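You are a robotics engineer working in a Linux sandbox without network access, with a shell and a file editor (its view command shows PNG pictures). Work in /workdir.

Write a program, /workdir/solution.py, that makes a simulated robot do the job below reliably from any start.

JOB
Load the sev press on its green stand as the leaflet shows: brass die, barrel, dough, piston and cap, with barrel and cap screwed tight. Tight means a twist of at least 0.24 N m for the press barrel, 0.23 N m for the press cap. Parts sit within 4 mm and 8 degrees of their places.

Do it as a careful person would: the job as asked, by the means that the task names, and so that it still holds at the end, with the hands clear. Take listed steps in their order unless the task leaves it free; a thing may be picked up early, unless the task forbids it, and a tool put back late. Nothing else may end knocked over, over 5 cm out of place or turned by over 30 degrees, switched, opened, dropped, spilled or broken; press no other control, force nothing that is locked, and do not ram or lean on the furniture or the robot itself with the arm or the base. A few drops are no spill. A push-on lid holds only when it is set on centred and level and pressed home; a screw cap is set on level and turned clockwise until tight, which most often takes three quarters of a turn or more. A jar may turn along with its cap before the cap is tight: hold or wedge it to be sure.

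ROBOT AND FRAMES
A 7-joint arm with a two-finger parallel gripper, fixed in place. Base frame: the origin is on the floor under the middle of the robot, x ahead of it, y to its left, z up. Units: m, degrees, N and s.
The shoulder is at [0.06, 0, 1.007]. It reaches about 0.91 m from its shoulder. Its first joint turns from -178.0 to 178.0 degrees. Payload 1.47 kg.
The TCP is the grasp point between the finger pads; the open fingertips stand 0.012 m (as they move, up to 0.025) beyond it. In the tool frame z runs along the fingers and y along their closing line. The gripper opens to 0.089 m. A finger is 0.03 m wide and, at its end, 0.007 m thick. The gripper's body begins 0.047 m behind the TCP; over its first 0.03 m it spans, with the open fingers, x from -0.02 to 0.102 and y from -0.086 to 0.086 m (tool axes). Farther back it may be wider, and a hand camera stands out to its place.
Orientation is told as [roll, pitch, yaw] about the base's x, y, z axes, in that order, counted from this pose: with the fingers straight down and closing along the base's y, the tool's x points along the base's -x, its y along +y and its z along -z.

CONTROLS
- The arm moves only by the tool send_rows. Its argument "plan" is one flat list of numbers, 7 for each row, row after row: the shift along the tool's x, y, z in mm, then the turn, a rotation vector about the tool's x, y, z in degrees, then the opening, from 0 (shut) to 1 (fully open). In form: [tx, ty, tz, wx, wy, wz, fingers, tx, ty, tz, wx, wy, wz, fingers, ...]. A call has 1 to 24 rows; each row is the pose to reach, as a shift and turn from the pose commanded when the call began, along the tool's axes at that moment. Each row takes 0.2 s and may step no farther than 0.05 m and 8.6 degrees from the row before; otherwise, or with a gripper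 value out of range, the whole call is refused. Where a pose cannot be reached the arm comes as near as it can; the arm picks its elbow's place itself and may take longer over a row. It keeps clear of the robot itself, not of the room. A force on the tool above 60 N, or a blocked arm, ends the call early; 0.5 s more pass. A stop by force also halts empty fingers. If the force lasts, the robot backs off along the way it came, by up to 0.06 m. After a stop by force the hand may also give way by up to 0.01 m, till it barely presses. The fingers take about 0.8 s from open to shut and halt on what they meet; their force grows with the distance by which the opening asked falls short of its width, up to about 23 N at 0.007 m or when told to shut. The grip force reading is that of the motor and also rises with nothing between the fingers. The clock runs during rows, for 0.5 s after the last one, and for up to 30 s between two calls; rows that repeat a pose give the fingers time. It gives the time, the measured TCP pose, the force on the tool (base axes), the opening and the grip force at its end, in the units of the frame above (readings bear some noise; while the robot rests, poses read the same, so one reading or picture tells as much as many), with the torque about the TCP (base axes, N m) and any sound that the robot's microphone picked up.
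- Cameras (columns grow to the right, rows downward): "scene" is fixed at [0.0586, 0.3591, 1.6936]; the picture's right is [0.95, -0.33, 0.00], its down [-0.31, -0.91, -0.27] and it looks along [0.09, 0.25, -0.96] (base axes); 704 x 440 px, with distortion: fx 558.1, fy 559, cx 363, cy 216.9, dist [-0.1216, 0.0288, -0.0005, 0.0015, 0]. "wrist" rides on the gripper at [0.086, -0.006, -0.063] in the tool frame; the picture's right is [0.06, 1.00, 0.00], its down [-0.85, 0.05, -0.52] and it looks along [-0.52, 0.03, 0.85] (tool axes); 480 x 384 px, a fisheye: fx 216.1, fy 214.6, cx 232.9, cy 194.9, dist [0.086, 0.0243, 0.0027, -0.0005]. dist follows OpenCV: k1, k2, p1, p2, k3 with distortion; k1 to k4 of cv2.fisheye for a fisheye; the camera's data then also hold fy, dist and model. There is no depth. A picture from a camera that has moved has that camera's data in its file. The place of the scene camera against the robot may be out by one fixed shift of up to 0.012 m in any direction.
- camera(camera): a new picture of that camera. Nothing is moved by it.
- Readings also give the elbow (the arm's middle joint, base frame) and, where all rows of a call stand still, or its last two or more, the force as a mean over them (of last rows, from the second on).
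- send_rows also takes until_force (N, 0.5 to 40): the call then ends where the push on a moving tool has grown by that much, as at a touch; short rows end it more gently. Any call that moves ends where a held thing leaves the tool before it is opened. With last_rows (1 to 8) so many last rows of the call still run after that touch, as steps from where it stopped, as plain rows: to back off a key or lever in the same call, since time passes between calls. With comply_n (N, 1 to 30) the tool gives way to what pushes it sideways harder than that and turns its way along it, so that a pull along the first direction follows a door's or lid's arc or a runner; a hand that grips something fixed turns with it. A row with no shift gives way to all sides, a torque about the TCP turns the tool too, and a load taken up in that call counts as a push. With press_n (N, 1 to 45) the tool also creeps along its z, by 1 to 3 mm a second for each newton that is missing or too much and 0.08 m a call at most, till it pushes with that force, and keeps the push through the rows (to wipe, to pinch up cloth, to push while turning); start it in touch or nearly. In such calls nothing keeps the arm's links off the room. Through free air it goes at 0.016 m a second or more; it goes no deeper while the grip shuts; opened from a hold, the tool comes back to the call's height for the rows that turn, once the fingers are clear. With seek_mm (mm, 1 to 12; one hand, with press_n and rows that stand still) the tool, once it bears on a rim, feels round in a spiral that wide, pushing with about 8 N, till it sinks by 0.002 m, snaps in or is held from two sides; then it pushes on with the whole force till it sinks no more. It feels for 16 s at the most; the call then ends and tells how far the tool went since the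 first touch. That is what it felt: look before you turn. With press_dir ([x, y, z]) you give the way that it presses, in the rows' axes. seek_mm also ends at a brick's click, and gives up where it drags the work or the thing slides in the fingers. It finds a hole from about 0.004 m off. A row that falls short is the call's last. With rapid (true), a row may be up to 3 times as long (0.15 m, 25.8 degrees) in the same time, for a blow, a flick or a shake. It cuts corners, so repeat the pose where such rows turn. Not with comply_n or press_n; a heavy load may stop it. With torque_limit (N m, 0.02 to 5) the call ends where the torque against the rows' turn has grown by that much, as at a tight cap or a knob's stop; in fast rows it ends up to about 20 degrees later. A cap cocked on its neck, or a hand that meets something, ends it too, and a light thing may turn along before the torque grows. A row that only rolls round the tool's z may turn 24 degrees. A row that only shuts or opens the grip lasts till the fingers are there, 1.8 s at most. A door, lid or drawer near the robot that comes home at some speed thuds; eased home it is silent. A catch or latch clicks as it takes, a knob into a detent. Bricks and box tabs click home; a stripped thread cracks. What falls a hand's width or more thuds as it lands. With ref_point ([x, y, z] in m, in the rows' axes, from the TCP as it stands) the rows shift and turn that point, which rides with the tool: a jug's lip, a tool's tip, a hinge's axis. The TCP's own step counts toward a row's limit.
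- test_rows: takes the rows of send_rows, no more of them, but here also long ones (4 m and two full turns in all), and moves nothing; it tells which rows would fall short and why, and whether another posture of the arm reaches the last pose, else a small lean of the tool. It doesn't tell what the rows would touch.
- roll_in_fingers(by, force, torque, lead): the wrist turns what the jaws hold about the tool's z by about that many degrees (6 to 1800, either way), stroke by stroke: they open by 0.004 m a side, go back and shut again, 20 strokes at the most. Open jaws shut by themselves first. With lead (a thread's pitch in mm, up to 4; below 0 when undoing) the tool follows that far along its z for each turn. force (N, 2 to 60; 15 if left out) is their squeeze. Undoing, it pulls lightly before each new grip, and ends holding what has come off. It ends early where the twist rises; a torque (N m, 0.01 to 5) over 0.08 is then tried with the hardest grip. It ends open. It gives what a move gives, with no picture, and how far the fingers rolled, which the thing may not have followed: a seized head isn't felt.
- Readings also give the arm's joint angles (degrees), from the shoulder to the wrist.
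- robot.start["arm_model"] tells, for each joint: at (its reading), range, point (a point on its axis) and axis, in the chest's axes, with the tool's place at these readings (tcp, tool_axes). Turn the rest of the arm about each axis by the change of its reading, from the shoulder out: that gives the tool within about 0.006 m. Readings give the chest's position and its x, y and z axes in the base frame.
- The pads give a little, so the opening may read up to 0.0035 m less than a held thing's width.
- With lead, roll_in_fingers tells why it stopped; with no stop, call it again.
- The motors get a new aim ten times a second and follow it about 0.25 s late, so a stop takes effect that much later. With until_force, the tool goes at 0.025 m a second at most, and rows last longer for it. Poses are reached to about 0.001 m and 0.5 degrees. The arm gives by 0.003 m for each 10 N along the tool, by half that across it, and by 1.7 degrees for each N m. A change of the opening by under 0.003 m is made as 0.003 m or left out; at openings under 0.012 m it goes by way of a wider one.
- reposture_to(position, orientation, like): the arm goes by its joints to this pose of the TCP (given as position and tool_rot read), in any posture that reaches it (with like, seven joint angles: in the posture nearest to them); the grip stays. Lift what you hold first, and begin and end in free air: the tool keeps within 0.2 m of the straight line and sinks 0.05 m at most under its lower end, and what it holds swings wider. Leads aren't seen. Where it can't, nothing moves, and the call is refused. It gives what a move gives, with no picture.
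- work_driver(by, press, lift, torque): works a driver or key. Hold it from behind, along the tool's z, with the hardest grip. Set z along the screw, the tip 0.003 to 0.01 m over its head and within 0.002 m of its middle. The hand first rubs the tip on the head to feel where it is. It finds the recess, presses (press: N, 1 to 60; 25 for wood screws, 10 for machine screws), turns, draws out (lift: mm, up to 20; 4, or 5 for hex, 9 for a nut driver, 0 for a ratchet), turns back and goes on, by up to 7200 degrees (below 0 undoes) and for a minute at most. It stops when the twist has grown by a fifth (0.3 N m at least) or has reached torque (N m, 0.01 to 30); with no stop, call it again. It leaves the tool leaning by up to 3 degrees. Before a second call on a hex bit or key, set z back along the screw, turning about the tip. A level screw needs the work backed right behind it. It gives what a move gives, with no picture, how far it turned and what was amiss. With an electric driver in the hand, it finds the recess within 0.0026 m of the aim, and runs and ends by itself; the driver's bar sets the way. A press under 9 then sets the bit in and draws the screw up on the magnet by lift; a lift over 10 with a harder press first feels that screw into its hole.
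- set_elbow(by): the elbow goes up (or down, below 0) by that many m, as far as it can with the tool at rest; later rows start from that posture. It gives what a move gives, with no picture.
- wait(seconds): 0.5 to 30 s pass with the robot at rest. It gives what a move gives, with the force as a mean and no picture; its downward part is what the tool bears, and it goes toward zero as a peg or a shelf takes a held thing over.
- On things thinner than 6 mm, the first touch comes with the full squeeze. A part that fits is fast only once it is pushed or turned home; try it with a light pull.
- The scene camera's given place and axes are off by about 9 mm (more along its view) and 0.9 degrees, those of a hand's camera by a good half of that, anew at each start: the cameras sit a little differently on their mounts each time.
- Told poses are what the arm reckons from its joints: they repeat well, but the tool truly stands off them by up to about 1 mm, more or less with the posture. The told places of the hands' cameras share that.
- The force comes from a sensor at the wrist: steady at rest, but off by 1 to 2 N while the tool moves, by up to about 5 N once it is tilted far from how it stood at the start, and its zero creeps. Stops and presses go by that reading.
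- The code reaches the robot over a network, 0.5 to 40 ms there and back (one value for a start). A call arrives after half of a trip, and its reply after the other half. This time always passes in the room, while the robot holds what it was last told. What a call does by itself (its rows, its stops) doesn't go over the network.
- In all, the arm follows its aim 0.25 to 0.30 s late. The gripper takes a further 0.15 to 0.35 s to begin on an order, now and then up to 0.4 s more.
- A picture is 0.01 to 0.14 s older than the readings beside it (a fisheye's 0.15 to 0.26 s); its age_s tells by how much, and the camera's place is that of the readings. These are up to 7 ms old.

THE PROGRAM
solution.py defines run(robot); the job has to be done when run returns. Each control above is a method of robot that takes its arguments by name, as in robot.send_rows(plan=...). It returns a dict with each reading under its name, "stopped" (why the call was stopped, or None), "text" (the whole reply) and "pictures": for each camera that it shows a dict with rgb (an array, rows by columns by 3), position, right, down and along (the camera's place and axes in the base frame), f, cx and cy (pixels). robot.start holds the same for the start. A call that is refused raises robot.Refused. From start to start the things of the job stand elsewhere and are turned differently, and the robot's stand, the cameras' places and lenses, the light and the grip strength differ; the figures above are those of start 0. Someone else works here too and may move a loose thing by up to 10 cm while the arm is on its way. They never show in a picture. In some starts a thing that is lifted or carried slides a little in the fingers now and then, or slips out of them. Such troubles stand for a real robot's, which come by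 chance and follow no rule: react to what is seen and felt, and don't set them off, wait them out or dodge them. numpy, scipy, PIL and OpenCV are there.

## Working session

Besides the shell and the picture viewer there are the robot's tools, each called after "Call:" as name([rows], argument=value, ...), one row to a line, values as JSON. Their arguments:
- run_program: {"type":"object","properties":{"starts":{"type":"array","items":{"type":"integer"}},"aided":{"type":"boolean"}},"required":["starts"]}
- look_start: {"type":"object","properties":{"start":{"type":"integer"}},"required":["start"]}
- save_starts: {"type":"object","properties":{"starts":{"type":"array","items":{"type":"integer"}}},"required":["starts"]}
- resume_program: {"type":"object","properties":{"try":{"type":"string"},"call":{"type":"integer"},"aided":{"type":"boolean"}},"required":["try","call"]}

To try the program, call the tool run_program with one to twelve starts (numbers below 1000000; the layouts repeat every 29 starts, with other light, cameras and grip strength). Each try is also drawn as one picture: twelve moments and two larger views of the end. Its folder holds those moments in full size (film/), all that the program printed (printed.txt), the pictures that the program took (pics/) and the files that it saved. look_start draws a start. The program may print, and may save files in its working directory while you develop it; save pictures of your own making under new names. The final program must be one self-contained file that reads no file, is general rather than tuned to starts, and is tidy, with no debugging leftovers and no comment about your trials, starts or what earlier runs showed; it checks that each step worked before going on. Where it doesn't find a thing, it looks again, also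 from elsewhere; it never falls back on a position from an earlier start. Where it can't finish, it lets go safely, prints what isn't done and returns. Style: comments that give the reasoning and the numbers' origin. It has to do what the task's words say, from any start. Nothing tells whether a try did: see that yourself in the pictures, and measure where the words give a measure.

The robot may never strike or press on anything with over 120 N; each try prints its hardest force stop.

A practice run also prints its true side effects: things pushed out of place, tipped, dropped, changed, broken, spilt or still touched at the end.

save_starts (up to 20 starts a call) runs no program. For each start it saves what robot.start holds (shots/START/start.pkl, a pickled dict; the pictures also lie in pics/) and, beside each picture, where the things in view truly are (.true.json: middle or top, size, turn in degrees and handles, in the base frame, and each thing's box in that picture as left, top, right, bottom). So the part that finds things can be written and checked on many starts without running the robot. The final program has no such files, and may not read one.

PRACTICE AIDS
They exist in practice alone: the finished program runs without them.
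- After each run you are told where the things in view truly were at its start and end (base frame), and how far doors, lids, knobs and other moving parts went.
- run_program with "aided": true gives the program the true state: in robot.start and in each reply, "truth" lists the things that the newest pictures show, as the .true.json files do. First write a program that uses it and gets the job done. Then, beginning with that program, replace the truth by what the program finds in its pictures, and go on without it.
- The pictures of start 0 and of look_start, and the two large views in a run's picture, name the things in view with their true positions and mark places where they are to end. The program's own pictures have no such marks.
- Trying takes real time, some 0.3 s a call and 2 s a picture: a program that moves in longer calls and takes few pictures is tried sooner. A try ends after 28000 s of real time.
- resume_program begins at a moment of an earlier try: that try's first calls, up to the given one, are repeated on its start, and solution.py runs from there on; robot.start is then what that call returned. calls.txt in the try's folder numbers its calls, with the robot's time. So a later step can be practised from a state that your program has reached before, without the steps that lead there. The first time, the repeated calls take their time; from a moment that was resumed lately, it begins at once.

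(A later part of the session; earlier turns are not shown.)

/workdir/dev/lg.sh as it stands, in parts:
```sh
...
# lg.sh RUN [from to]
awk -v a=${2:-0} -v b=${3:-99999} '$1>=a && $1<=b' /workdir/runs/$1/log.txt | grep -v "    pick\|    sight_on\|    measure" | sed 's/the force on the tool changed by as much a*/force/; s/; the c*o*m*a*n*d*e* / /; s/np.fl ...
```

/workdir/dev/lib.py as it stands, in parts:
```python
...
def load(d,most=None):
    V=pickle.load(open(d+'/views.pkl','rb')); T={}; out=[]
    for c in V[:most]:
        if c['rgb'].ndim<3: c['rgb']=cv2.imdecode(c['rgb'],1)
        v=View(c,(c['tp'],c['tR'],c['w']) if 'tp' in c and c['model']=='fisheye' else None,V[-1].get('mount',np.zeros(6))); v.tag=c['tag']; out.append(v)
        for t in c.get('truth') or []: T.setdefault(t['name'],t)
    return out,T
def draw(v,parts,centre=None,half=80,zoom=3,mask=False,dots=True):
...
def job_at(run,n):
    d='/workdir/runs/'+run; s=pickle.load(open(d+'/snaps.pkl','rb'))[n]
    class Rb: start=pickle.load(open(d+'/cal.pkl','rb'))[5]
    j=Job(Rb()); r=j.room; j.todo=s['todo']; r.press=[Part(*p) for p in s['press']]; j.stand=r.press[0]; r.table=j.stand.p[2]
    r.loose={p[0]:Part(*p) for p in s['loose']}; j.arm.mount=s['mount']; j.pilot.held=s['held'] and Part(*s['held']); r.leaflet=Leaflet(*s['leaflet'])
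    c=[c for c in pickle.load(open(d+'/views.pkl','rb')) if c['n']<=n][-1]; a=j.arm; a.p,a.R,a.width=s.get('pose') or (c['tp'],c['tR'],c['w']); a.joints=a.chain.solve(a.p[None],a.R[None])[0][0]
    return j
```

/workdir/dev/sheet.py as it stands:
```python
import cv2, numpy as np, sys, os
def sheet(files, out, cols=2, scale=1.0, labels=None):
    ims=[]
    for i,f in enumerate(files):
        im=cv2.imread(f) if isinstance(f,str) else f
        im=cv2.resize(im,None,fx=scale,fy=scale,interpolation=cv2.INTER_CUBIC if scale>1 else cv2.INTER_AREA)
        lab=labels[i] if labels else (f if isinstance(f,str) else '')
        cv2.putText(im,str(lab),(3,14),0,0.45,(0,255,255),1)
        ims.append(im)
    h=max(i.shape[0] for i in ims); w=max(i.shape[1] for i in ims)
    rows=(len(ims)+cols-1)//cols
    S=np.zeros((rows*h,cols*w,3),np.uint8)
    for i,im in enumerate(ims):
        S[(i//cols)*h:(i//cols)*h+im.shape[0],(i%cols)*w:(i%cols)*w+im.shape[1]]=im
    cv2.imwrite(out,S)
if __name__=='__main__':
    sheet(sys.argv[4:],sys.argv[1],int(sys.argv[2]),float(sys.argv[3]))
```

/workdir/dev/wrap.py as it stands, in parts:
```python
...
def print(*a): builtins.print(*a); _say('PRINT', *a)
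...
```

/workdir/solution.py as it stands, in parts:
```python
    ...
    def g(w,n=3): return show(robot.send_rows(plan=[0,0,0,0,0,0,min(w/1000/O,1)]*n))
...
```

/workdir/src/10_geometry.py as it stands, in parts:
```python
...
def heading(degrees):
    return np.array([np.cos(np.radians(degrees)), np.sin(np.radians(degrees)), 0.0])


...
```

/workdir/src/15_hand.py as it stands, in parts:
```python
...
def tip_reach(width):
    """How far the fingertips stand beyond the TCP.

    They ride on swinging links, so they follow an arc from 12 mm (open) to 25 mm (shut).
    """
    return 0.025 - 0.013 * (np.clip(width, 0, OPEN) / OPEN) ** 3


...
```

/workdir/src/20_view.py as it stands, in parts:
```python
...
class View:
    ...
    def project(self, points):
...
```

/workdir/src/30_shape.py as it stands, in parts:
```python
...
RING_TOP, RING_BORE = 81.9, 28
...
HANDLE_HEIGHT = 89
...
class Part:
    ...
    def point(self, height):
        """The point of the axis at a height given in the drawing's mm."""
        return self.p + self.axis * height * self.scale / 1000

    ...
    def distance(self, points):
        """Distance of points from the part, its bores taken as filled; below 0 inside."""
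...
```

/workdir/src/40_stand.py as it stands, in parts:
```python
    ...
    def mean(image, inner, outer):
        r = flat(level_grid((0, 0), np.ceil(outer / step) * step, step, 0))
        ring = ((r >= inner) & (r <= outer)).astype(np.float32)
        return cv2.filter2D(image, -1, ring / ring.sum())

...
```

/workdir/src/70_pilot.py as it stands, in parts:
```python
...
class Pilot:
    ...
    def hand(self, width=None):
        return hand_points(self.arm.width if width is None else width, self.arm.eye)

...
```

View /workdir/runs/048_start200/film.png

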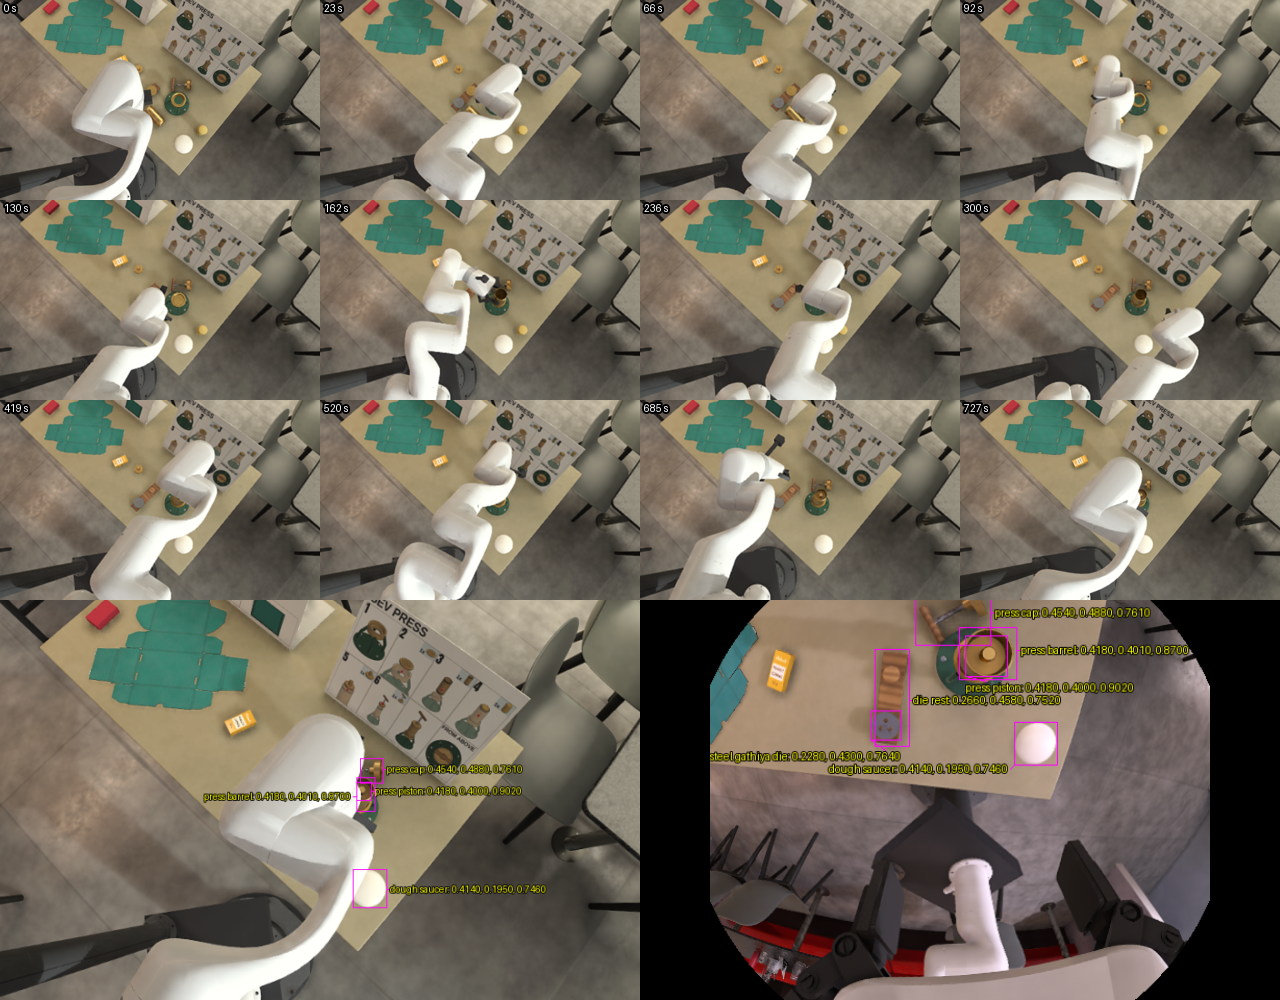

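```bash
cd /workdir && cat > dev/t50.py <<'E'
from lib import *
run='048_start200'
V=pickle.load(open('runs/'+run+'/views.pkl','rb')); sn=pickle.load(open('runs/'+run+'/snaps.pkl','rb')); print({k:v['at'] for k,v in sn.items()})
print([(i,c['n'],c['tag']) for i,c in enumerate(V)][40:48])
j=job_at(run,[k for k in sn if 285<=k<292][0]); bar=j.room.press[1]; print('barrel',bar.p,bar.point(99.5),bar.scale, 'eye',j.arm.eye, 'table',j.room.table)
cap=j.room.loose['cap']; print('cap',cap.p,cap.R,cap.middle)
c=V[44]; R=c['tR']; print('pregrasp',c['tp'],R, 'target', c['tp']+0.075*R[:,2])
for p in (np.array([0.4479, 0.4903, 0.7857]),np.array([0.447, 0.4917, 0.783])):
    H=j.pilot.hand(0.022); g=j.room.gap(p+H@R.T,'cap'); i=g.argmin()
    rim=bar.point(99.5)+np.array([heading(a) for a in range(0,360,5)])*0.0253*bar.scale; L=(rim-p)@R
    k=np.linalg.norm(L-H[i],axis=1).argmin()
    print('%s gap %.1f hand pt %s rim pt %s rim centre %s'%(p,1000*g[i],(1000*H[i]).round(),(1000*L[k]).round(),(1000*L.mean(0)).round()))
    print(' ring centre',((j.stand.point(RING_TOP)-p)@R*1000).round())
    print(' leaflet',j.room.leaflet.distance(p+H@R.T).min())
    print(' cap',cap.distance(p+H@R.T).min(), 'stem',((cap.point(52)-p)@R*1000).round(1),'handle',((cap.point(HANDLE_HEIGHT)-p)@R*1000).round(1))
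Vs,T=load('runs/'+run,46)
cv2.imwrite('/workdir/pics/a.png',draw(Vs[44],[cap,bar],half=0,zoom=2.5))
E
cd /workdir && python dev/t50.py; cat src/30_shape.py | head -60
```

```text
{40: 'pick', 56: 'set_in', 73: 'pick', 90: 'set_in', 106: 'screwed_on', 161: 'pick', 177: 'set_in', 190: 'pick', 221: 'set_in', 255: 'pick', 270: 'set_in', 287: 'pick', 303: 'pick', 335: 'pick', 366: 'pick', 398: 'pick'}
[(40, 269, 'look'), (41, 273, 'look'), (42, 290, 'close_views'), (43, 293, 'close_views'), (44, 297, 'pick'), (45, 307, 'look_from'), (46, 310, 'look_from'), (47, 313, 'look_from')]
barrel [0.418  0.4004 0.8177] [0.418  0.4004 0.9196] 1.0245422209502943 eye [ 0.0902 -0.0046 -0.0606] table 0.7415899921041709
cap [0.4988 0.4751 0.7741] [[-0.2704 -0.2683 -0.9246]
 [-0.9627  0.0808  0.2581]
 [ 0.0055  0.9599 -0.2802]] [0.4534 0.4878 0.7604]
pregrasp [0.4411 0.4918 0.8484] [[ 0.9562 -0.2723  0.1073]
 [-0.2706 -0.9622 -0.0304]
 [ 0.1115  0.     -0.9938]] target [0.4491 0.4895 0.7739]
[0.4479 0.4903 0.7857] gap 9.0 hand pt [  0.  51. -43.] rim pt [  10.   69. -134.] rim centre [  11.   95. -134.]
 ring centre [  0.  95. -40.]
 leaflet 0.09088367449938434
 cap 0.005508900700978152 stem [-1.   0.9 26.6] handle [-38.4   1.   33.1]
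[0.447  0.4917 0.783 ] gap 9.6 hand pt [  0.  51. -43.] rim pt [  12.   70. -136.] rim centre [  12.   96. -136.]
 ring centre [  2.  96. -43.]
 leaflet 0.08954677034915484
 cap 0.004370233869379735 stem [ 0.5  2.  24. ] handle [-36.8   2.1  30.5]


# ---------------------------------------------------------------- shapes

# The drawing. Every part is a stack of tubes round its own z axis: (from z, to z, outer radius,
# bore radius) in mm, as measured in close pictures and scaled to a barrel 100 mm long. Sets
# differ by one factor, which is measured on the stand. The cap's last tube is its handle, along x.
RING_TOP, RING_BORE = 81.9, 28
TUBES = {
    "stand": [(0, 4.3, 61.3, 0), (66, 66.3, 34.4, 19.4), (66.3, RING_TOP, 34.4, RING_BORE)],
    "legs": [(0, 40, 50, 0), (40, 66, 43, 0)],  # only as an obstacle
    "die": [(0, 4, 25.6, 0)],
    "steel die": [(0, 4, 25.6, 0)],
    "barrel": [(0, 99.5, 25.3, 23.5)],
    "dough": [(2.5, 63, 21.2, 0)],  # without its rounded edges
    "piston": [(0.8, 9.3, 22.2, 0), (9.3, 30.8, 7.6, 0)],
    "cap": [(0, 12, 29.2, 26.5), (12, 14.3, 29.2, 0), (14.3, 27.7, 9.2, 0), (27.7, 84, 4.5, 0),
            (-34.2, 34.2, 6.8, 0)],
}
HANDLE_HEIGHT = 89
LENGTH = {kind: tubes[-1][1] for kind, tubes in TUBES.items()} | {"dough": 66, "cap": 95.8}


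class Part:
    """A shape at a place: p is the middle of its foot, R its axes."""

    def __init__(self, kind, p, R, scale):
        self.kind, self.p, self.R, self.scale = kind, np.array(p, float), R, scale
        self.axis = R[:, 2]
        self.middle = self.point(LENGTH[kind] / 2)

    def moved(self, shift, turn=np.eye(3), about=None):
        """This part turned about a point (its middle by default) and then shifted."""
        about = self.middle if about is None else about
        return Part(self.kind, about + turn @ (self.p - about) + shift, turn @ self.R, self.scale)

    def carried(self, p, R):
        """This part, given in the tool's frame, as it stands with the tool at a pose."""
        return Part(self.kind, p + R @ self.p, R @ self.R, self.scale)

    def in_tool(self, p, R):
        return self.carried(-p @ R, R.T)

    def upturned(self):
        return self.moved(0, rot(self.R[:, 0], 180))

    def skin(self):
        """Points spread over the part's outside."""
        a = np.radians(np.arange(0, 360, 30))
        return np.vstack([p + np.stack([radius * np.cos(a), radius * np.sin(a), 0 * a + z], 1) @ R.T
                          for p, R, z0, z1, radius, _ in self.tubes()
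                          for z in np.linspace(z0, z1, int((z1 - z0) / 0.025) + 2)])

    def point(self, height):
        """The point of the axis at a height given in the drawing's mm."""
        return self.p + self.axis * height * self.scale / 1000

    def tubes(self):
        """(origin, axes, from z, to z, radius, bore) of each tube, in the base frame."""
        for i, tube in enumerate(TUBES[self.kind]):
```

View /workdir/pics/a.png

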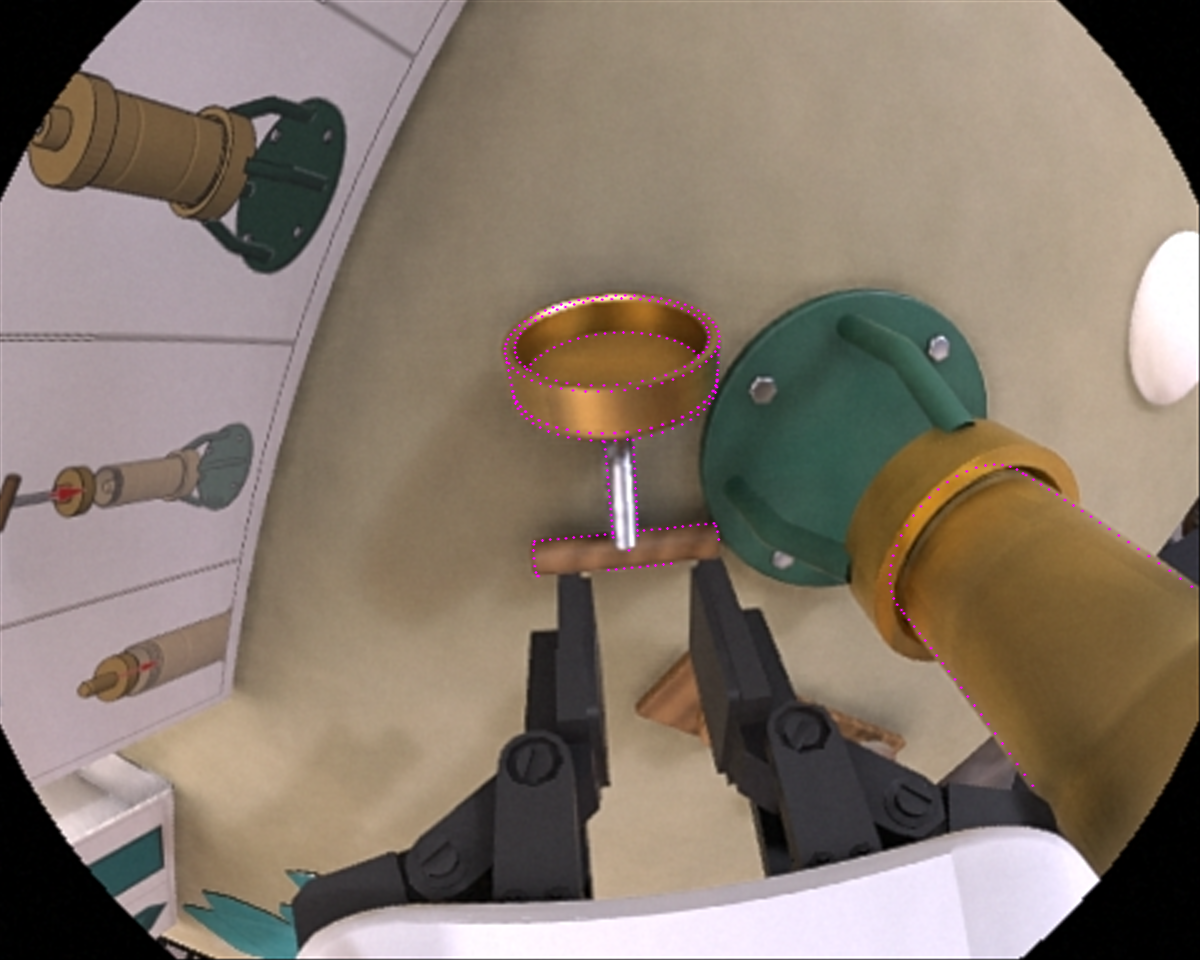

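```bash
cd /workdir && cat src/20_view.py && cat > dev/t51.py <<'E'
from lib import *
run='048_start200'
Vs,T=load('runs/'+run,46)
V=pickle.load(open('runs/'+run+'/views.pkl','rb'))
print([(i,c['w']) for i,c in enumerate(V[:46])])
ims=[]
seen=[]
for i in np.argsort([-c['w'] for c in V[:46]]):
    c=V[i]
    if i==0 or any(abs(c['w']-w)<0.006 for w in seen): continue
    seen.append(c['w']); v=Vs[i]
    im=cv2.resize(np.clip(255*(v.rgb/255)**0.6,0,255).astype(np.uint8)[...,::-1],None,fx=2,fy=2,interpolation=cv2.INTER_CUBIC)
    for z in range(-70,-9,10):
        for y in range(-100,101,10):
            u=v.project(c['tp']+c['tR']@(np.array([9,y,z])/1000))
            cv2.circle(im,tuple(np.round((u+0.5)*2-0.5).astype(int)),3 if (y%50==0 and z==-40) else 2 if (y%50==0 or z==-40) else 1,(0,255,0) if (y%50==0 or z==-40) else (255,0,255),-1)
    im=im[440:]; cv2.putText(im,'%.0f'%(1000*c['w']),(10,30),0,1,(0,255,255),2); ims.append(im)
print(seen)
while len(ims)%2: ims.append(0*ims[0])
cv2.imwrite('/workdir/pics/a.png',np.vstack([np.hstack(ims[k:k+2]) for k in range(0,len(ims),2)]))
E
python dev/t51.py
```

```text
# ---------------------------------------------------------------- pictures

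def lookup(image, uv):
    """Bilinear samples of an image at pixel positions; zero outside it."""
    points = uv.reshape(-1, 2).astype(np.float32)
    count = len(points)
    padded = np.zeros((count // 1024 + 1, 1024, 2), np.float32)  # remap wants a modest 2-D map
    padded.reshape(-1, 2)[:count] = points
    out = cv2.remap(image, padded, None, cv2.INTER_LINEAR)
    return out.reshape((-1,) + image.shape[2:])[:count].reshape(uv.shape[:-1] + image.shape[2:])


class View:
    """One picture with its camera. `hand` is the tool's (position, axes, opening) in it."""

    def __init__(self, picture, hand=None, mount=np.zeros(6)):
        self.lens = picture
        self.hand = hand
        self.told_p = np.array(picture["position"], float)
        self.told_axes = Rotation.from_matrix(
            np.array([picture["right"], picture["down"], picture["along"]], float)).as_matrix()
        self.rgb = np.asarray(picture["rgb"], np.float32)
        # In logarithms, exposure and colour cast are mere offsets. Hue counts for more than
        # brightness, because shadows and glints change mainly the latter.
        r, g, b = np.moveaxis(np.log(cv2.GaussianBlur(self.rgb, (0, 0), 0.7) + 15), -1, 0)
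        self.colour = np.stack([0.25 * (r + g + b), (r + g) / 2 - b, 1.2 * (r - g)], -1)
        self.slope = [cv2.Sobel(self.colour, -1, *d, scale=0.125) for d in ((1, 0), (0, 1))]
        self.remount(mount)
        self.mask_hand()

    def remount(self, mount):
        """Correct the told camera pose by a shift and a rotation vector in camera axes."""
        self.p = self.told_p + mount[:3] @ self.told_axes
        self.axes = turned(mount[3:]) @ self.told_axes

    def flatten(self, share):
        """Have things appear pressed to a share of their width, as dough is by the fingers."""
        p, R, _ = self.hand
        press = R @ np.diag([1, share, 1]) @ R.T
        self.p, self.axes = p + np.linalg.solve(press, self.p - p), self.axes @ press

    def project(self, points):
        x, y, z = np.moveaxis((points - self.p) @ self.axes.T, -1, 0)
        k = self.lens["dist"]
        if self.lens["model"] == "fisheye":
            r = np.hypot(x, y) + 1e-12
            t = np.arctan2(r, z)
            t2 = t * t
            gain = t * (1 + t2 * (k[0] + t2 * (k[1] + t2 * (k[2] + t2 * k[3]))))
            gain = np.where(t < 1.4, gain, 9.0) / r  # beyond the lens's field: off the picture
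            u, v = x * gain, y * gain
        else:
            x, y = x / np.maximum(z, 1e-3), y / np.maximum(z, 1e-3)
            r2 = np.minimum(x * x + y * y, 1.5)
            gain = 1 + r2 * (k[0] + r2 * (k[1] + r2 * k[4]))
            u = x * gain + 2 * k[2] * x * y + k[3] * (r2 + 2 * x * x)
            v = y * gain + 2 * k[3] * x * y + k[2] * (r2 + 2 * y * y)
        return np.stack([self.lens["cx"] + self.lens["f"] * u,
                         self.lens["cy"] + self.lens["fy"] * v], -1)

    def mask_hand(self):
        """Note how far each pixel sees: not past the hand, nor in the fisheye's black corners."""
        rows, columns = self.rgb.shape[:2]
        self.range = np.zeros((rows, columns), np.float32)
        self.range[2:-2, 2:-2] = 1
        if self.hand is not None:
            p, R, width = self.hand
            for piece in hand_pieces(width, grow=2):
                points = p + piece @ R.T
                uv = self.project(points)
                uv = uv[np.abs(uv - [columns / 2, rows / 2]).max(1) < columns]
                if len(uv) > 2:
                    hull = cv2.convexHull(uv.round().astype(np.int32))
                    nearest = np.linalg.norm(points - self.p, axis=1).min()
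                    layer = cv2.fillConvexPoly(np.ones_like(self.range), hull, nearest)
                    self.range = np.minimum(self.range, layer)
            v, u = np.mgrid[:rows, :columns]
            self.range[np.hypot(u - self.lens["cx"], v - self.lens["cy"]) > 0.53 * columns] = 0
        self.clear = np.float32(self.range == 1)
        self.range = cv2.erode(self.range, None)

    def contrast(self, uv, normal):
        """Change of colour per pixel across an edge with the given normal."""
        return (lookup(self.slope[0], uv) * normal[..., :1]
                + lookup(self.slope[1], uv) * normal[..., 1:])

    def trace(self, points, tangents):
        """Pixels and edge normals of outline points, and which of them are in plain sight."""
        uv = self.project(points)
        along = unit(self.project(points + 2e-4 * tangents) - uv)
        shown = lookup(self.range, uv) > np.linalg.norm(points - self.p, axis=-1)
        return uv, along[..., ::-1] * [1, -1], shown
[(0, 0.0889), (1, 0.0889), (2, 0.0889), (3, 0.0889), (4, 0.0889), (5, 0.0889), (6, 0.0889), (7, 0.0889), (8, 0.0889), (9, 0.0889), (10, 0.0889), (11, 0.0889), (12, 0.066), (13, 0.0517), (14, 0.0517), (15, 0.0889), (16, 0.0889), (17, 0.0656), (18, 0.0528), (19, 0.0528), (20, 0.0884), (21, 0.0884), (22, 0.0889), (23, 0.0889), (24, 0.0568), (25, 0.0392), (26, 0.0889), (27, 0.0889), (28, 0.0889), (29, 0.0889), (30, 0.0889), (31, 0.0889), (32, 0.0889), (33, 0.0568), (34, 0.0392), (35, 0.0392), (36, 0.0392), (37, 0.0889), (38, 0.0889), (39, 0.0284), (40, 0.0165), (41, 0.0165), (42, 0.0889), (43, 0.0889), (44, 0.022), (45, 0.0889)]
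[0.0889, 0.066, 0.0568, 0.0392, 0.0284, 0.022]
```

View /workdir/pics/a.png

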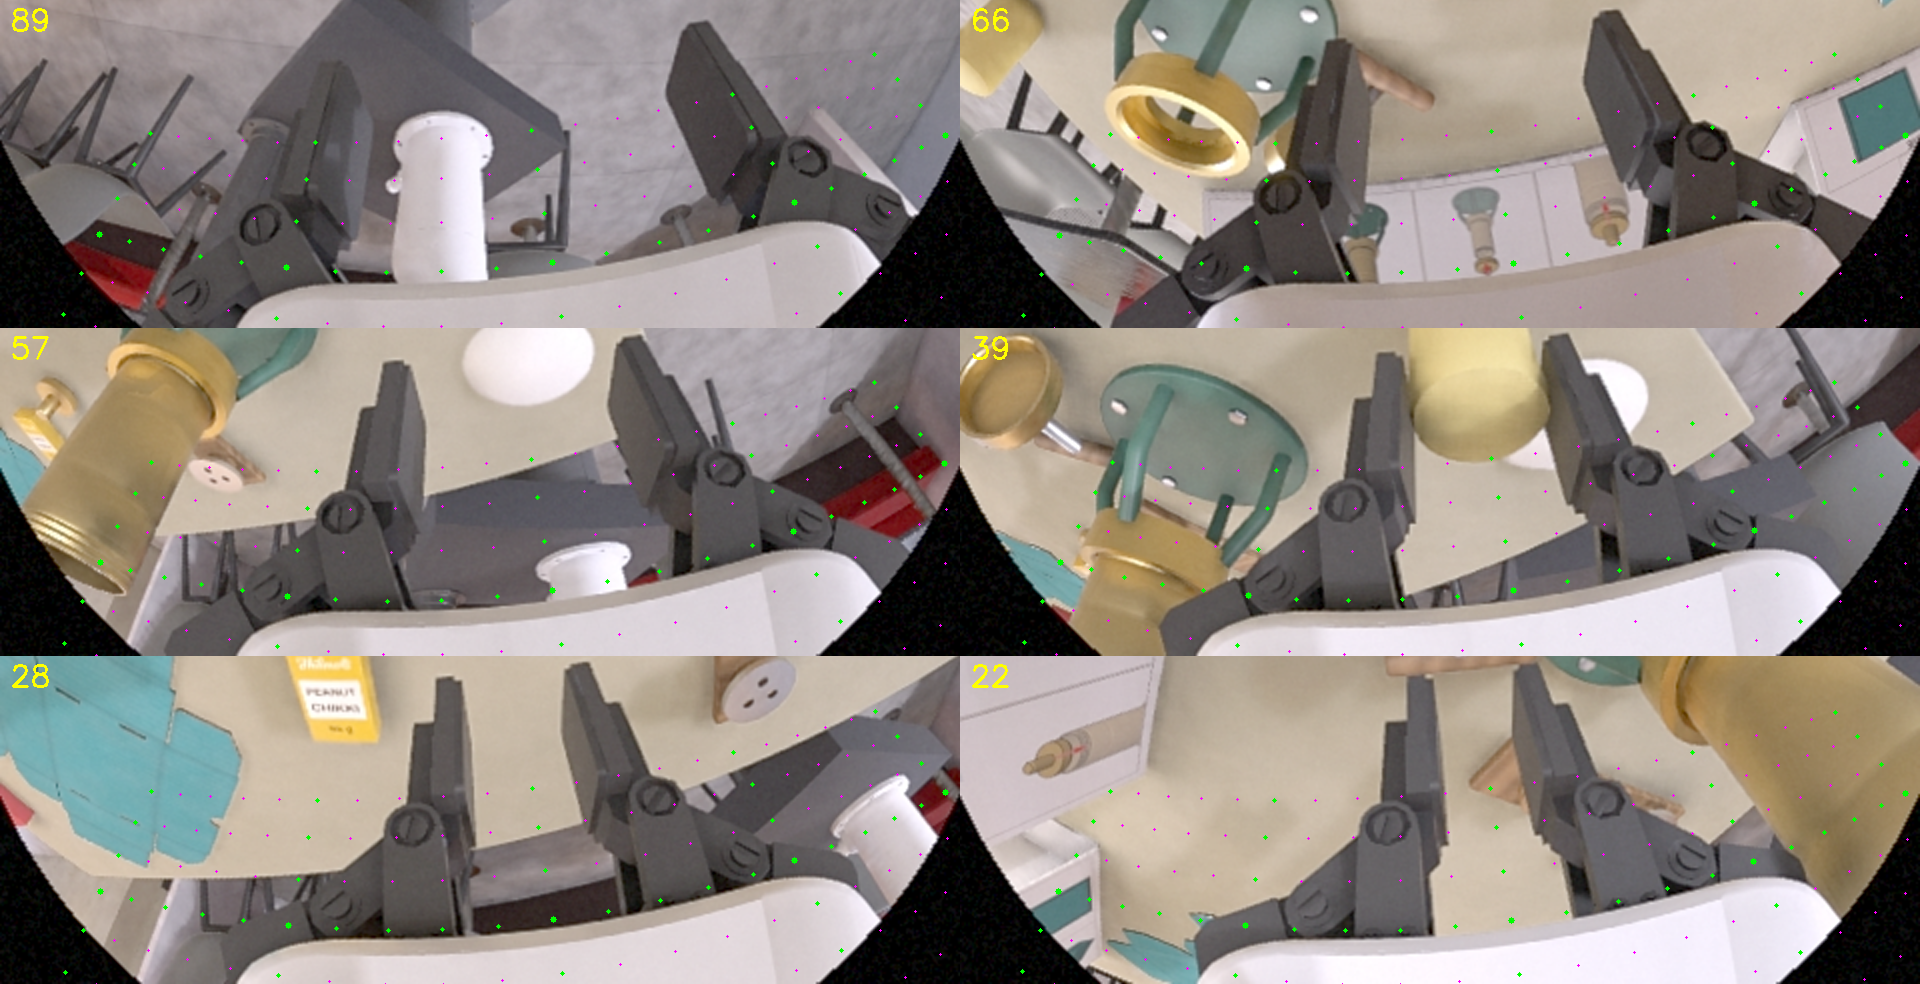

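```bash
cd /workdir && cat > dev/t52.py <<'E'
from lib import *
run='048_start200'
Vs,T=load('runs/'+run,46)
V=pickle.load(open('runs/'+run+'/views.pkl','rb'))
pts={44:[(237,729),(250,709),(320,690),(835,639),(820,630)],39:[(222,739),(237,718),(305,685)],34:[(200,734),(212,720),(275,690)],24:[(168,752),(178,732),(235,695)]}
for i,L in pts.items():
    c=V[i]; v=Vs[i]
    for u in L:
        out=[]
        for x in (5,9,13):
            r=least_squares(lambda yz: v.project(c['tp']+c['tR']@(np.array([x,*yz])/1000))-np.array(u)/2,[0,-40])
            out.append(r.x.round(1))
        print(c['w'],'tip %.1f'%(1000*tip_reach(c['w'])),u,out)
E
python dev/t52.py
```

```text
0.022 tip 24.8 (237, 729) [array([-61.6, -44.4]), array([-59.1, -45.3]), array([-56.6, -46.3])]
0.022 tip 24.8 (250, 709) [array([-59.8, -39.8]), array([-57.4, -40.9]), array([-55. , -42.1])]
0.022 tip 24.8 (320, 690) [array([-45.1, -34.3]), array([-43.4, -35.7]), array([-41.6, -37. ])]
0.022 tip 24.8 (835, 639) [array([ 63. , -41.1]), array([ 59.9, -42.2]), array([ 56.7, -43.3])]
0.022 tip 24.8 (820, 630) [array([ 60.8, -38. ]), array([ 57.7, -39.2]), array([ 54.6, -40.4])]
0.0284 tip 24.6 (222, 739) [array([-65., -47.]), array([-62.4, -47.8]), array([-59.8, -48.6])]
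0.0284 tip 24.6 (237, 718) [array([-62.8, -42.2]), array([-60.3, -43.2]), array([-57.8, -44.2])]
0.0284 tip 24.6 (305, 685) [array([-49.2, -33.4]), array([-47.3, -34.8]), array([-45.4, -36.3])]
0.0392 tip 23.9 (200, 734) [array([-70.2, -47.1]), array([-67.3, -48. ]), array([-64.5, -48.8])]
0.0392 tip 23.9 (212, 720) [array([-68.3, -43.7]), array([-65.5, -44.7]), array([-62.8, -45.6])]
0.0392 tip 23.9 (275, 690) [array([-55.5, -35.4]), array([-53.3, -36.7]), array([-51.1, -38.1])]
0.0568 tip 21.6 (168, 752) [array([-76. , -52.2]), array([-72.9, -52.8]), array([-69.8, -53.3])]
0.0568 tip 21.6 (178, 732) [array([-75.2, -47.6]), array([-72.1, -48.4]), array([-69. , -49.1])]
0.0568 tip 21.6 (235, 695) [array([-64.1, -37.4]), array([-61.5, -38.7]), array([-58.9, -39.9])]
```

```bash
cd /workdir && tail -45 solution.py; wc -l solution.py; cat runs/055_start86/printed.txt | cut -c1-200 | head -60; cat dev/sub.py
```

```text
import numpy as np
def run(robot):
    O=0.0888; T=[robot.start['t']]
    def show(r): d=r['t']-T[0]; T[0]=r['t']; return '%.1fs %.1f/%.1f%s'%(d,1000*r['grip_width'],r['gripper_force'],'!' if r['stopped'] else '')
    def g(w,n=3): return show(robot.send_rows(plan=[0,0,0,0,0,0,min(w/1000/O,1)]*n))
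    for i in range(24):
        g(53); print(g(38.9),'|',g(35.7), *[show(robot.wait(seconds=0.5))[5:] for i in range(2)])
7 solution.py
1.8s 39.2/0.2! | 1.6s 38.1/0.0! 33.3/19.6 36.4/1.0
1.6s 39.2/0.0 | 1.1s 36.0/1.0 36.0/1.4 36.0/1.6
1.8s 38.8/0.1 | 1.1s 35.7/2.1 35.7/1.9 35.7/1.9
1.6s 38.5/0.1 | 1.1s 35.7/1.5 35.7/2.1 35.7/1.6
1.8s 38.5/0.1 | 1.1s 35.3/2.1 35.3/1.5 35.3/2.0
1.5s 39.2/0.1 | 1.1s 35.7/1.9 35.3/2.0 35.3/2.0
1.5s 39.2/0.1 | 1.1s 36.0/1.4 36.0/1.4 36.0/1.2
1.5s 38.8/0.2 | 1.1s 35.3/1.7 35.3/1.8 35.3/1.8
1.6s 39.2/0.1 | 1.1s 35.3/1.9 34.7/1.6 34.7/2.1
1.5s 38.8/0.0 | 1.8s 36.4/0.4! 36.4/0.9 36.4/1.1
1.6s 39.2/0.0 | 1.1s 36.0/1.1 36.0/0.9 36.0/0.9
1.6s 38.8/0.0 | 1.1s 35.3/2.4 35.3/1.7 35.3/2.0
1.6s 39.2/0.1 | 1.8s 36.0/0.5! 36.4/0.5 36.4/1.0
1.5s 39.2/0.1 | 1.1s 36.0/1.6 36.0/1.5 36.0/0.8
1.5s 38.8/0.1 | 1.2s 35.3/2.7 35.3/2.2 35.3/1.5
1.5s 38.8/0.1 | 1.2s 35.3/2.0 34.7/1.5 34.7/1.3
1.5s 38.8/0.0 | 1.2s 35.3/2.1 35.3/1.7 35.3/2.4
1.5s 39.2/0.0 | 1.2s 35.3/2.3 35.3/1.9 34.7/1.6
1.7s 38.8/0.0 | 1.2s 35.3/2.2 35.3/2.1 35.3/1.4
1.7s 39.2/0.0 | 1.2s 35.3/2.1 34.7/2.1 34.7/1.7
1.5s 38.8/0.0 | 1.2s 35.3/2.2 35.3/1.6 35.3/2.1
1.7s 38.8/0.1 | 1.2s 35.3/2.2 35.3/1.9 35.3/1.7
1.5s 39.2/0.1 | 1.2s 35.3/2.5 34.7/2.0 34.7/1.6
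1.5s 38.8/0.1 | 1.8s 36.4/0.2! 36.4/0.5 36.4/0.7
def sub(f,a,b):
    import glob
    f=glob.glob('/workdir/src/%s*'%f)[0] if '/' not in f else f
    s=open(f).read(); assert s.count(a)==1,(f,a,s.count(a)); open(f,'w').write(s.replace(a,b))
def block(f,a,b,new):
    import glob; f=glob.glob('/workdir/src/%s*'%f)[0]; s=open(f).read(); assert s.count(a)==1,a; i=s.index(a); j=s.index(b,i) if b else len(s); open(f,'w').write(s[:i]+new+s[j:])
```

```bash
cd /workdir && grep -h -B3 "squeeze_gently" runs/04[0-8]*/log.txt | grep -E "squeeze_gently|left" | cut -c1-170 | sed 's/np.float64//g' | head -70
```

```text
189  325   stop row 3: the held thing left the tool; the commande  [0.3872, 0.1866, 0.8175] F [0.8, 1.0, 0.8] Tz -0.03 w 0.0448 4.7  
190  326 squeeze_gently ((0.0454), (0.03952165558683126), 0.0403, 4.4) 
181  336   stop row 3: the held thing left the tool; the commande  [0.3818, 0.6206, 0.8253] F [0.2, -0.8, 0.2] Tz 0.01 w 0.0396 6.1  
182  337 squeeze_gently ((0.0424), (0.03685874416306804), 0.0379, 2.9) 
187  336 squeeze_gently ((0.0444), (0.03860581844937025), 0.04, 3.1) 
198  366 squeeze_gently ((0.0415), (0.03613076299432581), 0.0375, 3.9) 
227  389 squeeze_gently ((0.0408), (0.03549415989109339), 0.0372, 3.4) 
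186  332 squeeze_gently ((0.0449), (0.039048637996564314), 0.0396, 2.3) 
229  404 squeeze_gently ((0.0449), (0.039048637996564314), 0.0404, 3.7) 
226  409 squeeze_gently ((0.0424), (0.03685516025970303), 0.0384, 3.3) 
187  340 squeeze_gently ((0.0395), (0.03436894383659897), 0.0356, 3.5) 
190  352 squeeze_gently ((0.0416), (0.036214364517855056), 0.0373, 2.8) 
274  472 squeeze_gently ((0.0426), (0.037055656179201694), 0.0389, 3.1) 
307  527 squeeze_gently ((0.0426), (0.037055656179201694), 0.0383, 2.8) 
349  594 squeeze_gently ((0.0426), (0.037055656179201694), 0.0389, 3.0) 
189  344 squeeze_gently ((0.0449), (0.03908856238649861), 0.0405, 4.2) 
209  379 squeeze_gently ((0.04), (0.0347612747853677), 0.0356, 3.8) 
214  386 squeeze_gently ((0.04), (0.03475667267965216), 0.0355, 3.7) 
184  323 squeeze_gently ((0.0399), (0.03391710638846446), 0.034, 0.1) 
224  382 squeeze_gently ((0.0399), (0.03471515595054598), 0.0364, 3.1) 
224  388 squeeze_gently ((0.0409), (0.035582031574114645), 0.0367, 2.8) 
214  361 squeeze_gently ((0.0406), (0.035330511303201854), 0.0371, 3.2) 
228  395 squeeze_gently ((0.0427), (0.03718949654488444), 0.0387, 2.7) 
177  309 squeeze_gently ((0.0424), (0.036850860870905604), 0.0384, 3.3) 
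215  390 squeeze_gently ((0.0399), (0.03472048062556042), 0.0339, 6.4) 
178  311 squeeze_gently ((0.0451), (0.0383338407766681), 0.0387, 0.1) 
216  364 squeeze_gently ((0.0451), (0.039235813500824994), 0.04, 3.3) 
193  345 squeeze_gently ((0.0424), (0.03691096601476835), 0.0384, 3.4) 
175  310 squeeze_gently ((0.0433), (0.03770974688472252), 0.0392, 3.3) 
179  310 squeeze_gently ((0.0435), (0.03784863974079364), 0.0392, 3.6) 
217  377 squeeze_gently ((0.0434), (0.03772862471012874), 0.0397, 3.1) 
174  307 squeeze_gently ((0.0434), (0.037793313446414456), 0.0392, 3.2) 
219  378 squeeze_gently ((0.0434), (0.037793313446414456), 0.0392, 2.5) 
190  339 squeeze_gently ((0.0454), (0.039456674623861786), 0.0412, 3.0) 
181  309 squeeze_gently ((0.0437), (0.03800663055749024), 0.0391, 3.8) 
180  324 squeeze_gently ((0.0402), (0.03499563911422958), 0.0361, 2.8) 
178  314 squeeze_gently ((0.0434), (0.03771962584594584), 0.0391, 2.9) 
222  386 squeeze_gently ((0.0434), (0.03771962584594584), 0.0391, 2.7) 
264  457 squeeze_gently ((0.0434), (0.03771962584594584), 0.0391, 3.4) 
177  321 squeeze_gently ((0.0427), (0.03717960008884412), 0.0384, 3.9) 
220  399   stop row 3: the held thing left the tool; the commande  [0.1409, 0.571, 0.8169] F [0.7, -0.5, -0.4] Tz 0.01 w 0.0374 0.0  
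221  401 squeeze_gently ((0.0402), (0.034953225940500925), 0.0364, 4.4) 
194  355 squeeze_gently ((0.0457), (0.039755869784451385), 0.0416, 3.6) 
175  302 squeeze_gently ((0.0429), (0.037288473311627025), 0.0384, 4.2) 
219  376 squeeze_gently ((0.0429), (0.037288473311627025), 0.0384, 3.3) 
183  322 squeeze_gently ((0.039), (0.03391955253754868), 0.0351, 3.6) 
217  378 squeeze_gently ((0.043), (0.037400484050739445), 0.0384, 4.4) 
206  362 squeeze_gently ((0.0439), (0.03820435469192357), 0.0396, 4.0) 
```

```bash
cd /workdir && cat > solution.py <<'E'
import numpy as np
def run(robot):
    O=0.0888; T=[robot.start['t']]; rng=np.random.default_rng(1); y=0
    def show(r): d=r['t']-T[0]; T[0]=r['t']; return '%.1fs %.1f/%.1f%s'%(d,1000*r['grip_width'],r['gripper_force'],'!' if r['stopped'] else '')
    def g(w,n=3,dy=0): return show(robot.send_rows(plan=[0,dy,0,0,0,0,min(w/1000/O,1)]*n))
    for i in range(50):
        s=g(34.95)
        if '!' in s: print(s,'-> open',g(53,1))
        else: print(s,*[show(robot.wait(seconds=0.5))[5:] for i in range(2)]); g(53,1)
        ny=rng.uniform(-1,1); g(53,2,ny-y); y=ny
E
```

```text
(no output)
```

Call:
resume_program(try="048_start86", call=219, aided=true)

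```text
start 86: the program ran to its end; ended at 675 s after 234 calls; force stops 0; side effects: sev dough broken; picture: runs/056_start86/film.png
truly, at the start (base frame, m): brass sev die middle [0.039, 0.708, 0.768], turned 74.0 degrees; gram flour dough middle [0.14, 0.574, 0.779], turned -120.0 degrees; press piston middle [0.415, 0.571, 0.762], turned 101.0 degrees; press barrel middle [0.13, 0.661, 0.772], turned 124.0 degrees; press cap middle [0.066, 0.536, 0.765], turned -142.0 degrees; dough saucer middle [0.202, 0.508, 0.751], turned 25.0 degrees
truly, at the end (base frame, m): gram flour dough middle [0.14, 0.581, 0.779], turned -113.0 degrees; press piston middle [0.415, 0.571, 0.762], turned 101.0 degrees; press barrel middle [0.224, 0.65, 0.866], turned -97.0 degrees; press cap middle [0.066, 0.536, 0.765], turned -142.0 degrees; dough saucer middle [0.202, 0.508, 0.751], turned 25.0 degrees; steel gathiya die middle [-0.007, 0.625, 0.768], turned 63.0 degrees; die rest middle [0.014, 0.665, 0.757], turned -27.0 degrees; leaflet middle [0.256, 0.856, 0.88], turned -28.0 degrees; peanut chikki bar middle [-0.116, 0.815, 0.756], turned -13.0 degrees
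truly, parts that move: teal mailer right inner wall turns from 90 (shut) to 0 (open) degrees: 0 at the start, 0 to 0 on the way, 0 at the end
2.2s 37.4/0.1! -> open 1.1s 52.8/0.0
1.7s 35.7/1.8 35.7/1.7 35.7/1.7
2.1s 36.0/0.8! -> open 1.3s 52.8/0.0
1.7s 35.7/1.8 35.7/1.9 35.7/2.3
1.5s 34.7/2.3 34.7/1.9 34.7/2.1
1.5s 35.7/1.8 35.7/1.4 35.7/0.9
1.6s 34.7/2.5 34.7/1.6 34.7/1.8
1.6s 35.3/1.9 35.3/1.1 35.3/0.7
2.0s 35.7/1.0! -> open 1.2s 53.2/0.1
1.9s 35.7/1.1! -> open 1.1s 53.2/0.1
2.0s 35.7/1.0! -> open 1.2s 53.2/0.0
1.9s 34.3/2.1 34.3/2.0 34.3/1.9
1.7s 34.7/1.7 34.7/1.4 34.7/2.2
1.5s 35.3/2.1 35.3/1.6 35.3/1.3
1.9s 34.3/1.3 34.3/2.3 34.3/2.0
1.5s 35.3/1.6 35.3/1.5 35.3/1.4
1.7s 34.7/2.1 34.7/1.9 34.7/1.9
1.5s 35.3/2.0 35.3/1.0 35.3/1.6
1.5s 34.3/2.0 34.3/1.9 34.3/1.8
2.0s 35.7/1.2! -> open 1.2s 53.6/0.1
1.9s 34.7/2.0 34.7/2.0 34.7/2.4
1.5s 35.3/1.3 35.3/1.9 35.3/1.5
1.7s 34.3/1.8 34.3/2.3 34.3/2.4
1.7s 35.3/1.6 35.3/1.9 35.3/2.0
2.0s 34.3/1.8 34.7/1.8 34.7/2.1
1.7s 35.3/1.5 35.3/1.3 35.3/1.7
1.7s 34.7/1.8 34.7/1.9 34.7/2.1
1.6s 35.3/1.1 35.3/1.7 35.3/1.0
1.8s 34.7/1.7 34.7/1.6 34.7/1.6
1.6s 35.3/1.7 35.3/2.0 35.3/1.6
1.6s 34.3/2.5 34.3/1.8 34.3/1.7
1.8s 34.3/2.1 34.3/2.4 34.3/1.6
2.3s 35.7/1.3! -> open 1.1s 53.2/0.0
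1.9s 34.3/1.5 34.3/2.0 34.3/1.5
2.0s 35.7/0.8! -> open 1.1s 53.6/0.1
1.5s 34.3/2.2 34.3/2.0 34.3/1.9
1.5s 35.3/0.9 35.3/1.6 35.3/1.5
1.5s 34.7/1.8 34.7/2.8 34.7/1.9
1.7s 35.3/1.9 35.3/1.8 35.3/1.7
1.5s 34.3/1.5 34.7/1.8 34.7/1.8
1.7s 35.3/1.2 35.3/1.7 35.3/1.9
1.7s 34.7/2.4 34.7/1.8 34.7/2.3
1.5s 35.3/1.1 35.3/1.3 35.3/1.3
1.7s 34.3/2.1 34.3/2.0 34.3/2.0
1.5s 34.3/1.8 34.3/1.8 34.3/2.4
1.5s 35.3/1.1 35.3/1.5 35.3/1.8
1.7s 34.3/2.2 34.7/1.4 34.7/1.8
1.7s 35.3/1.5 35.3/1.9 35.3/1.2
1.7s 34.3/1.7 34.3/2.1 34.3/2.2
1.5s 35.3/1.5 35.3/1.0 35.3/1.6
```

```bash
cd /workdir && cat > solution.py <<'E'
import numpy as np
def run(robot):
    O=0.0888; rng=np.random.default_rng(1); y=0; L=[]
    def g(w,n=3,dy=0):
        r=robot.send_rows(plan=[0,dy,0,0,0,0,min(w/1000/O,1)]*n); return [1000*r['grip_width'],r['gripper_force'],bool(r['stopped'])]
    def w():
        r=robot.wait(seconds=0.5); return [1000*r['grip_width'],r['gripper_force']]
    for i in range(100):
        a=g(36.2)+w()+w(); L.append(a)
        if a[2] or max(a[1],a[4],a[6])>5 or i<3: print(i,np.round(a,1))
        g(53,1); ny=rng.uniform(-1,1); g(53,1,ny-y); y=ny
    L=np.array(L); print(L.mean(0).round(1),L.min(0).round(1),L.max(0).round(1), L[-10:].mean(0).round(1))
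E
```

```text
(no output)
```

Call:
resume_program(try="048_start86", call=219, aided=true)

```text
start 86: the program ran to its end; ended at 963 s after 500 calls; force stops 0; side effects: none; picture: runs/057_start86/film.png
truly, at the start (base frame, m): brass sev die middle [0.039, 0.708, 0.768], turned 74.0 degrees; gram flour dough middle [0.14, 0.574, 0.779], turned -120.0 degrees; press piston middle [0.415, 0.571, 0.762], turned 101.0 degrees; press barrel middle [0.13, 0.661, 0.772], turned 124.0 degrees; press cap middle [0.066, 0.536, 0.765], turned -142.0 degrees; dough saucer middle [0.202, 0.508, 0.751], turned 25.0 degrees
truly, at the end (base frame, m): gram flour dough middle [0.139, 0.583, 0.779], turned -113.0 degrees; press piston middle [0.415, 0.571, 0.762], turned 101.0 degrees; press barrel middle [0.224, 0.65, 0.866], turned -97.0 degrees; press cap middle [0.066, 0.536, 0.765], turned -142.0 degrees; dough saucer middle [0.202, 0.508, 0.751], turned 25.0 degrees; steel gathiya die middle [-0.007, 0.625, 0.768], turned 63.0 degrees; die rest middle [0.014, 0.665, 0.757], turned -27.0 degrees; leaflet middle [0.256, 0.856, 0.88], turned -28.0 degrees; peanut chikki bar middle [-0.116, 0.815, 0.756], turned -13.0 degrees
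truly, parts that move: teal mailer right inner wall turns from 90 (shut) to 0 (open) degrees: 0 at the start, 0 to 0 on the way, 0 at the end
0 [37.1  2.8  0.  37.1  2.6 37.1  2.8]
1 [37.1  2.2  0.  37.1  2.6 37.1  2.3]
2 [37.1  2.7  0.  37.1  2.5 37.1  2.6]
8 [38.8  0.1  1.  36.   2.1 36.   1.9]
13 [37.1  1.1  1.  37.1  0.5 37.1  1.4]
17 [37.1  1.   1.  36.7  0.8 36.7  0.5]
29 [37.1  0.3  1.  37.1  1.2 37.1  0.4]
43 [43.   1.2  1.  31.5  0.  36.7  0.6]
45 [37.1  0.4  1.  36.7  0.6 36.7  0.8]
61 [38.8  1.6  1.  37.1  0.4 37.1  0.7]
64 [40.3  1.7  1.  37.1  0.8 37.1  0.7]
69 [36.7  0.8  1.  36.4  0.9 36.4  1.5]
[36.3  1.7  0.1 36.1  1.7 36.2  1.8] [35.7  0.1  0.  31.5  0.  35.7  0.4] [43.   2.9  1.  37.1  3.3 37.1  3.1] [36.   2.   0.  36.   1.7 36.   1.7]
```

```bash
cd /workdir && cat > solution.py <<'E'
import numpy as np
def run(robot):
    O=0.0888; rng=np.random.default_rng(1); y=0; L=[]; T=[robot.start['t']]
    def g(w,n=3,dy=0,dz=0):
        r=robot.send_rows(plan=[0,dy,dz,0,0,0,min(w/1000/O,1)]*n); d=r['t']-T[0]; T[0]=r['t']; return [d,1000*r['grip_width'],r['gripper_force'],bool(r['stopped'])]
    def w():
        r=robot.wait(seconds=0.5); T[0]=r['t']; return [1000*r['grip_width'],r['gripper_force']]
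    for i in range(80):
        a=g(34.95,1,0,1.2)+w()+w()+w()+w(); L.append(a)
        if a[3] or max(a[5::2])>5 or a[-1]<2 or i<4: print(i,*np.round(a,1))
        ny=rng.uniform(-1,1); g(53,1); g(53,1,ny-y,-1.2); y=ny
    L=np.array(L); print(L.mean(0).round(1),L.min(0).round(1),L.max(0).round(1), L[-10:].mean(0).round(1),sep='\n')
E
```

```text
(no output)
```

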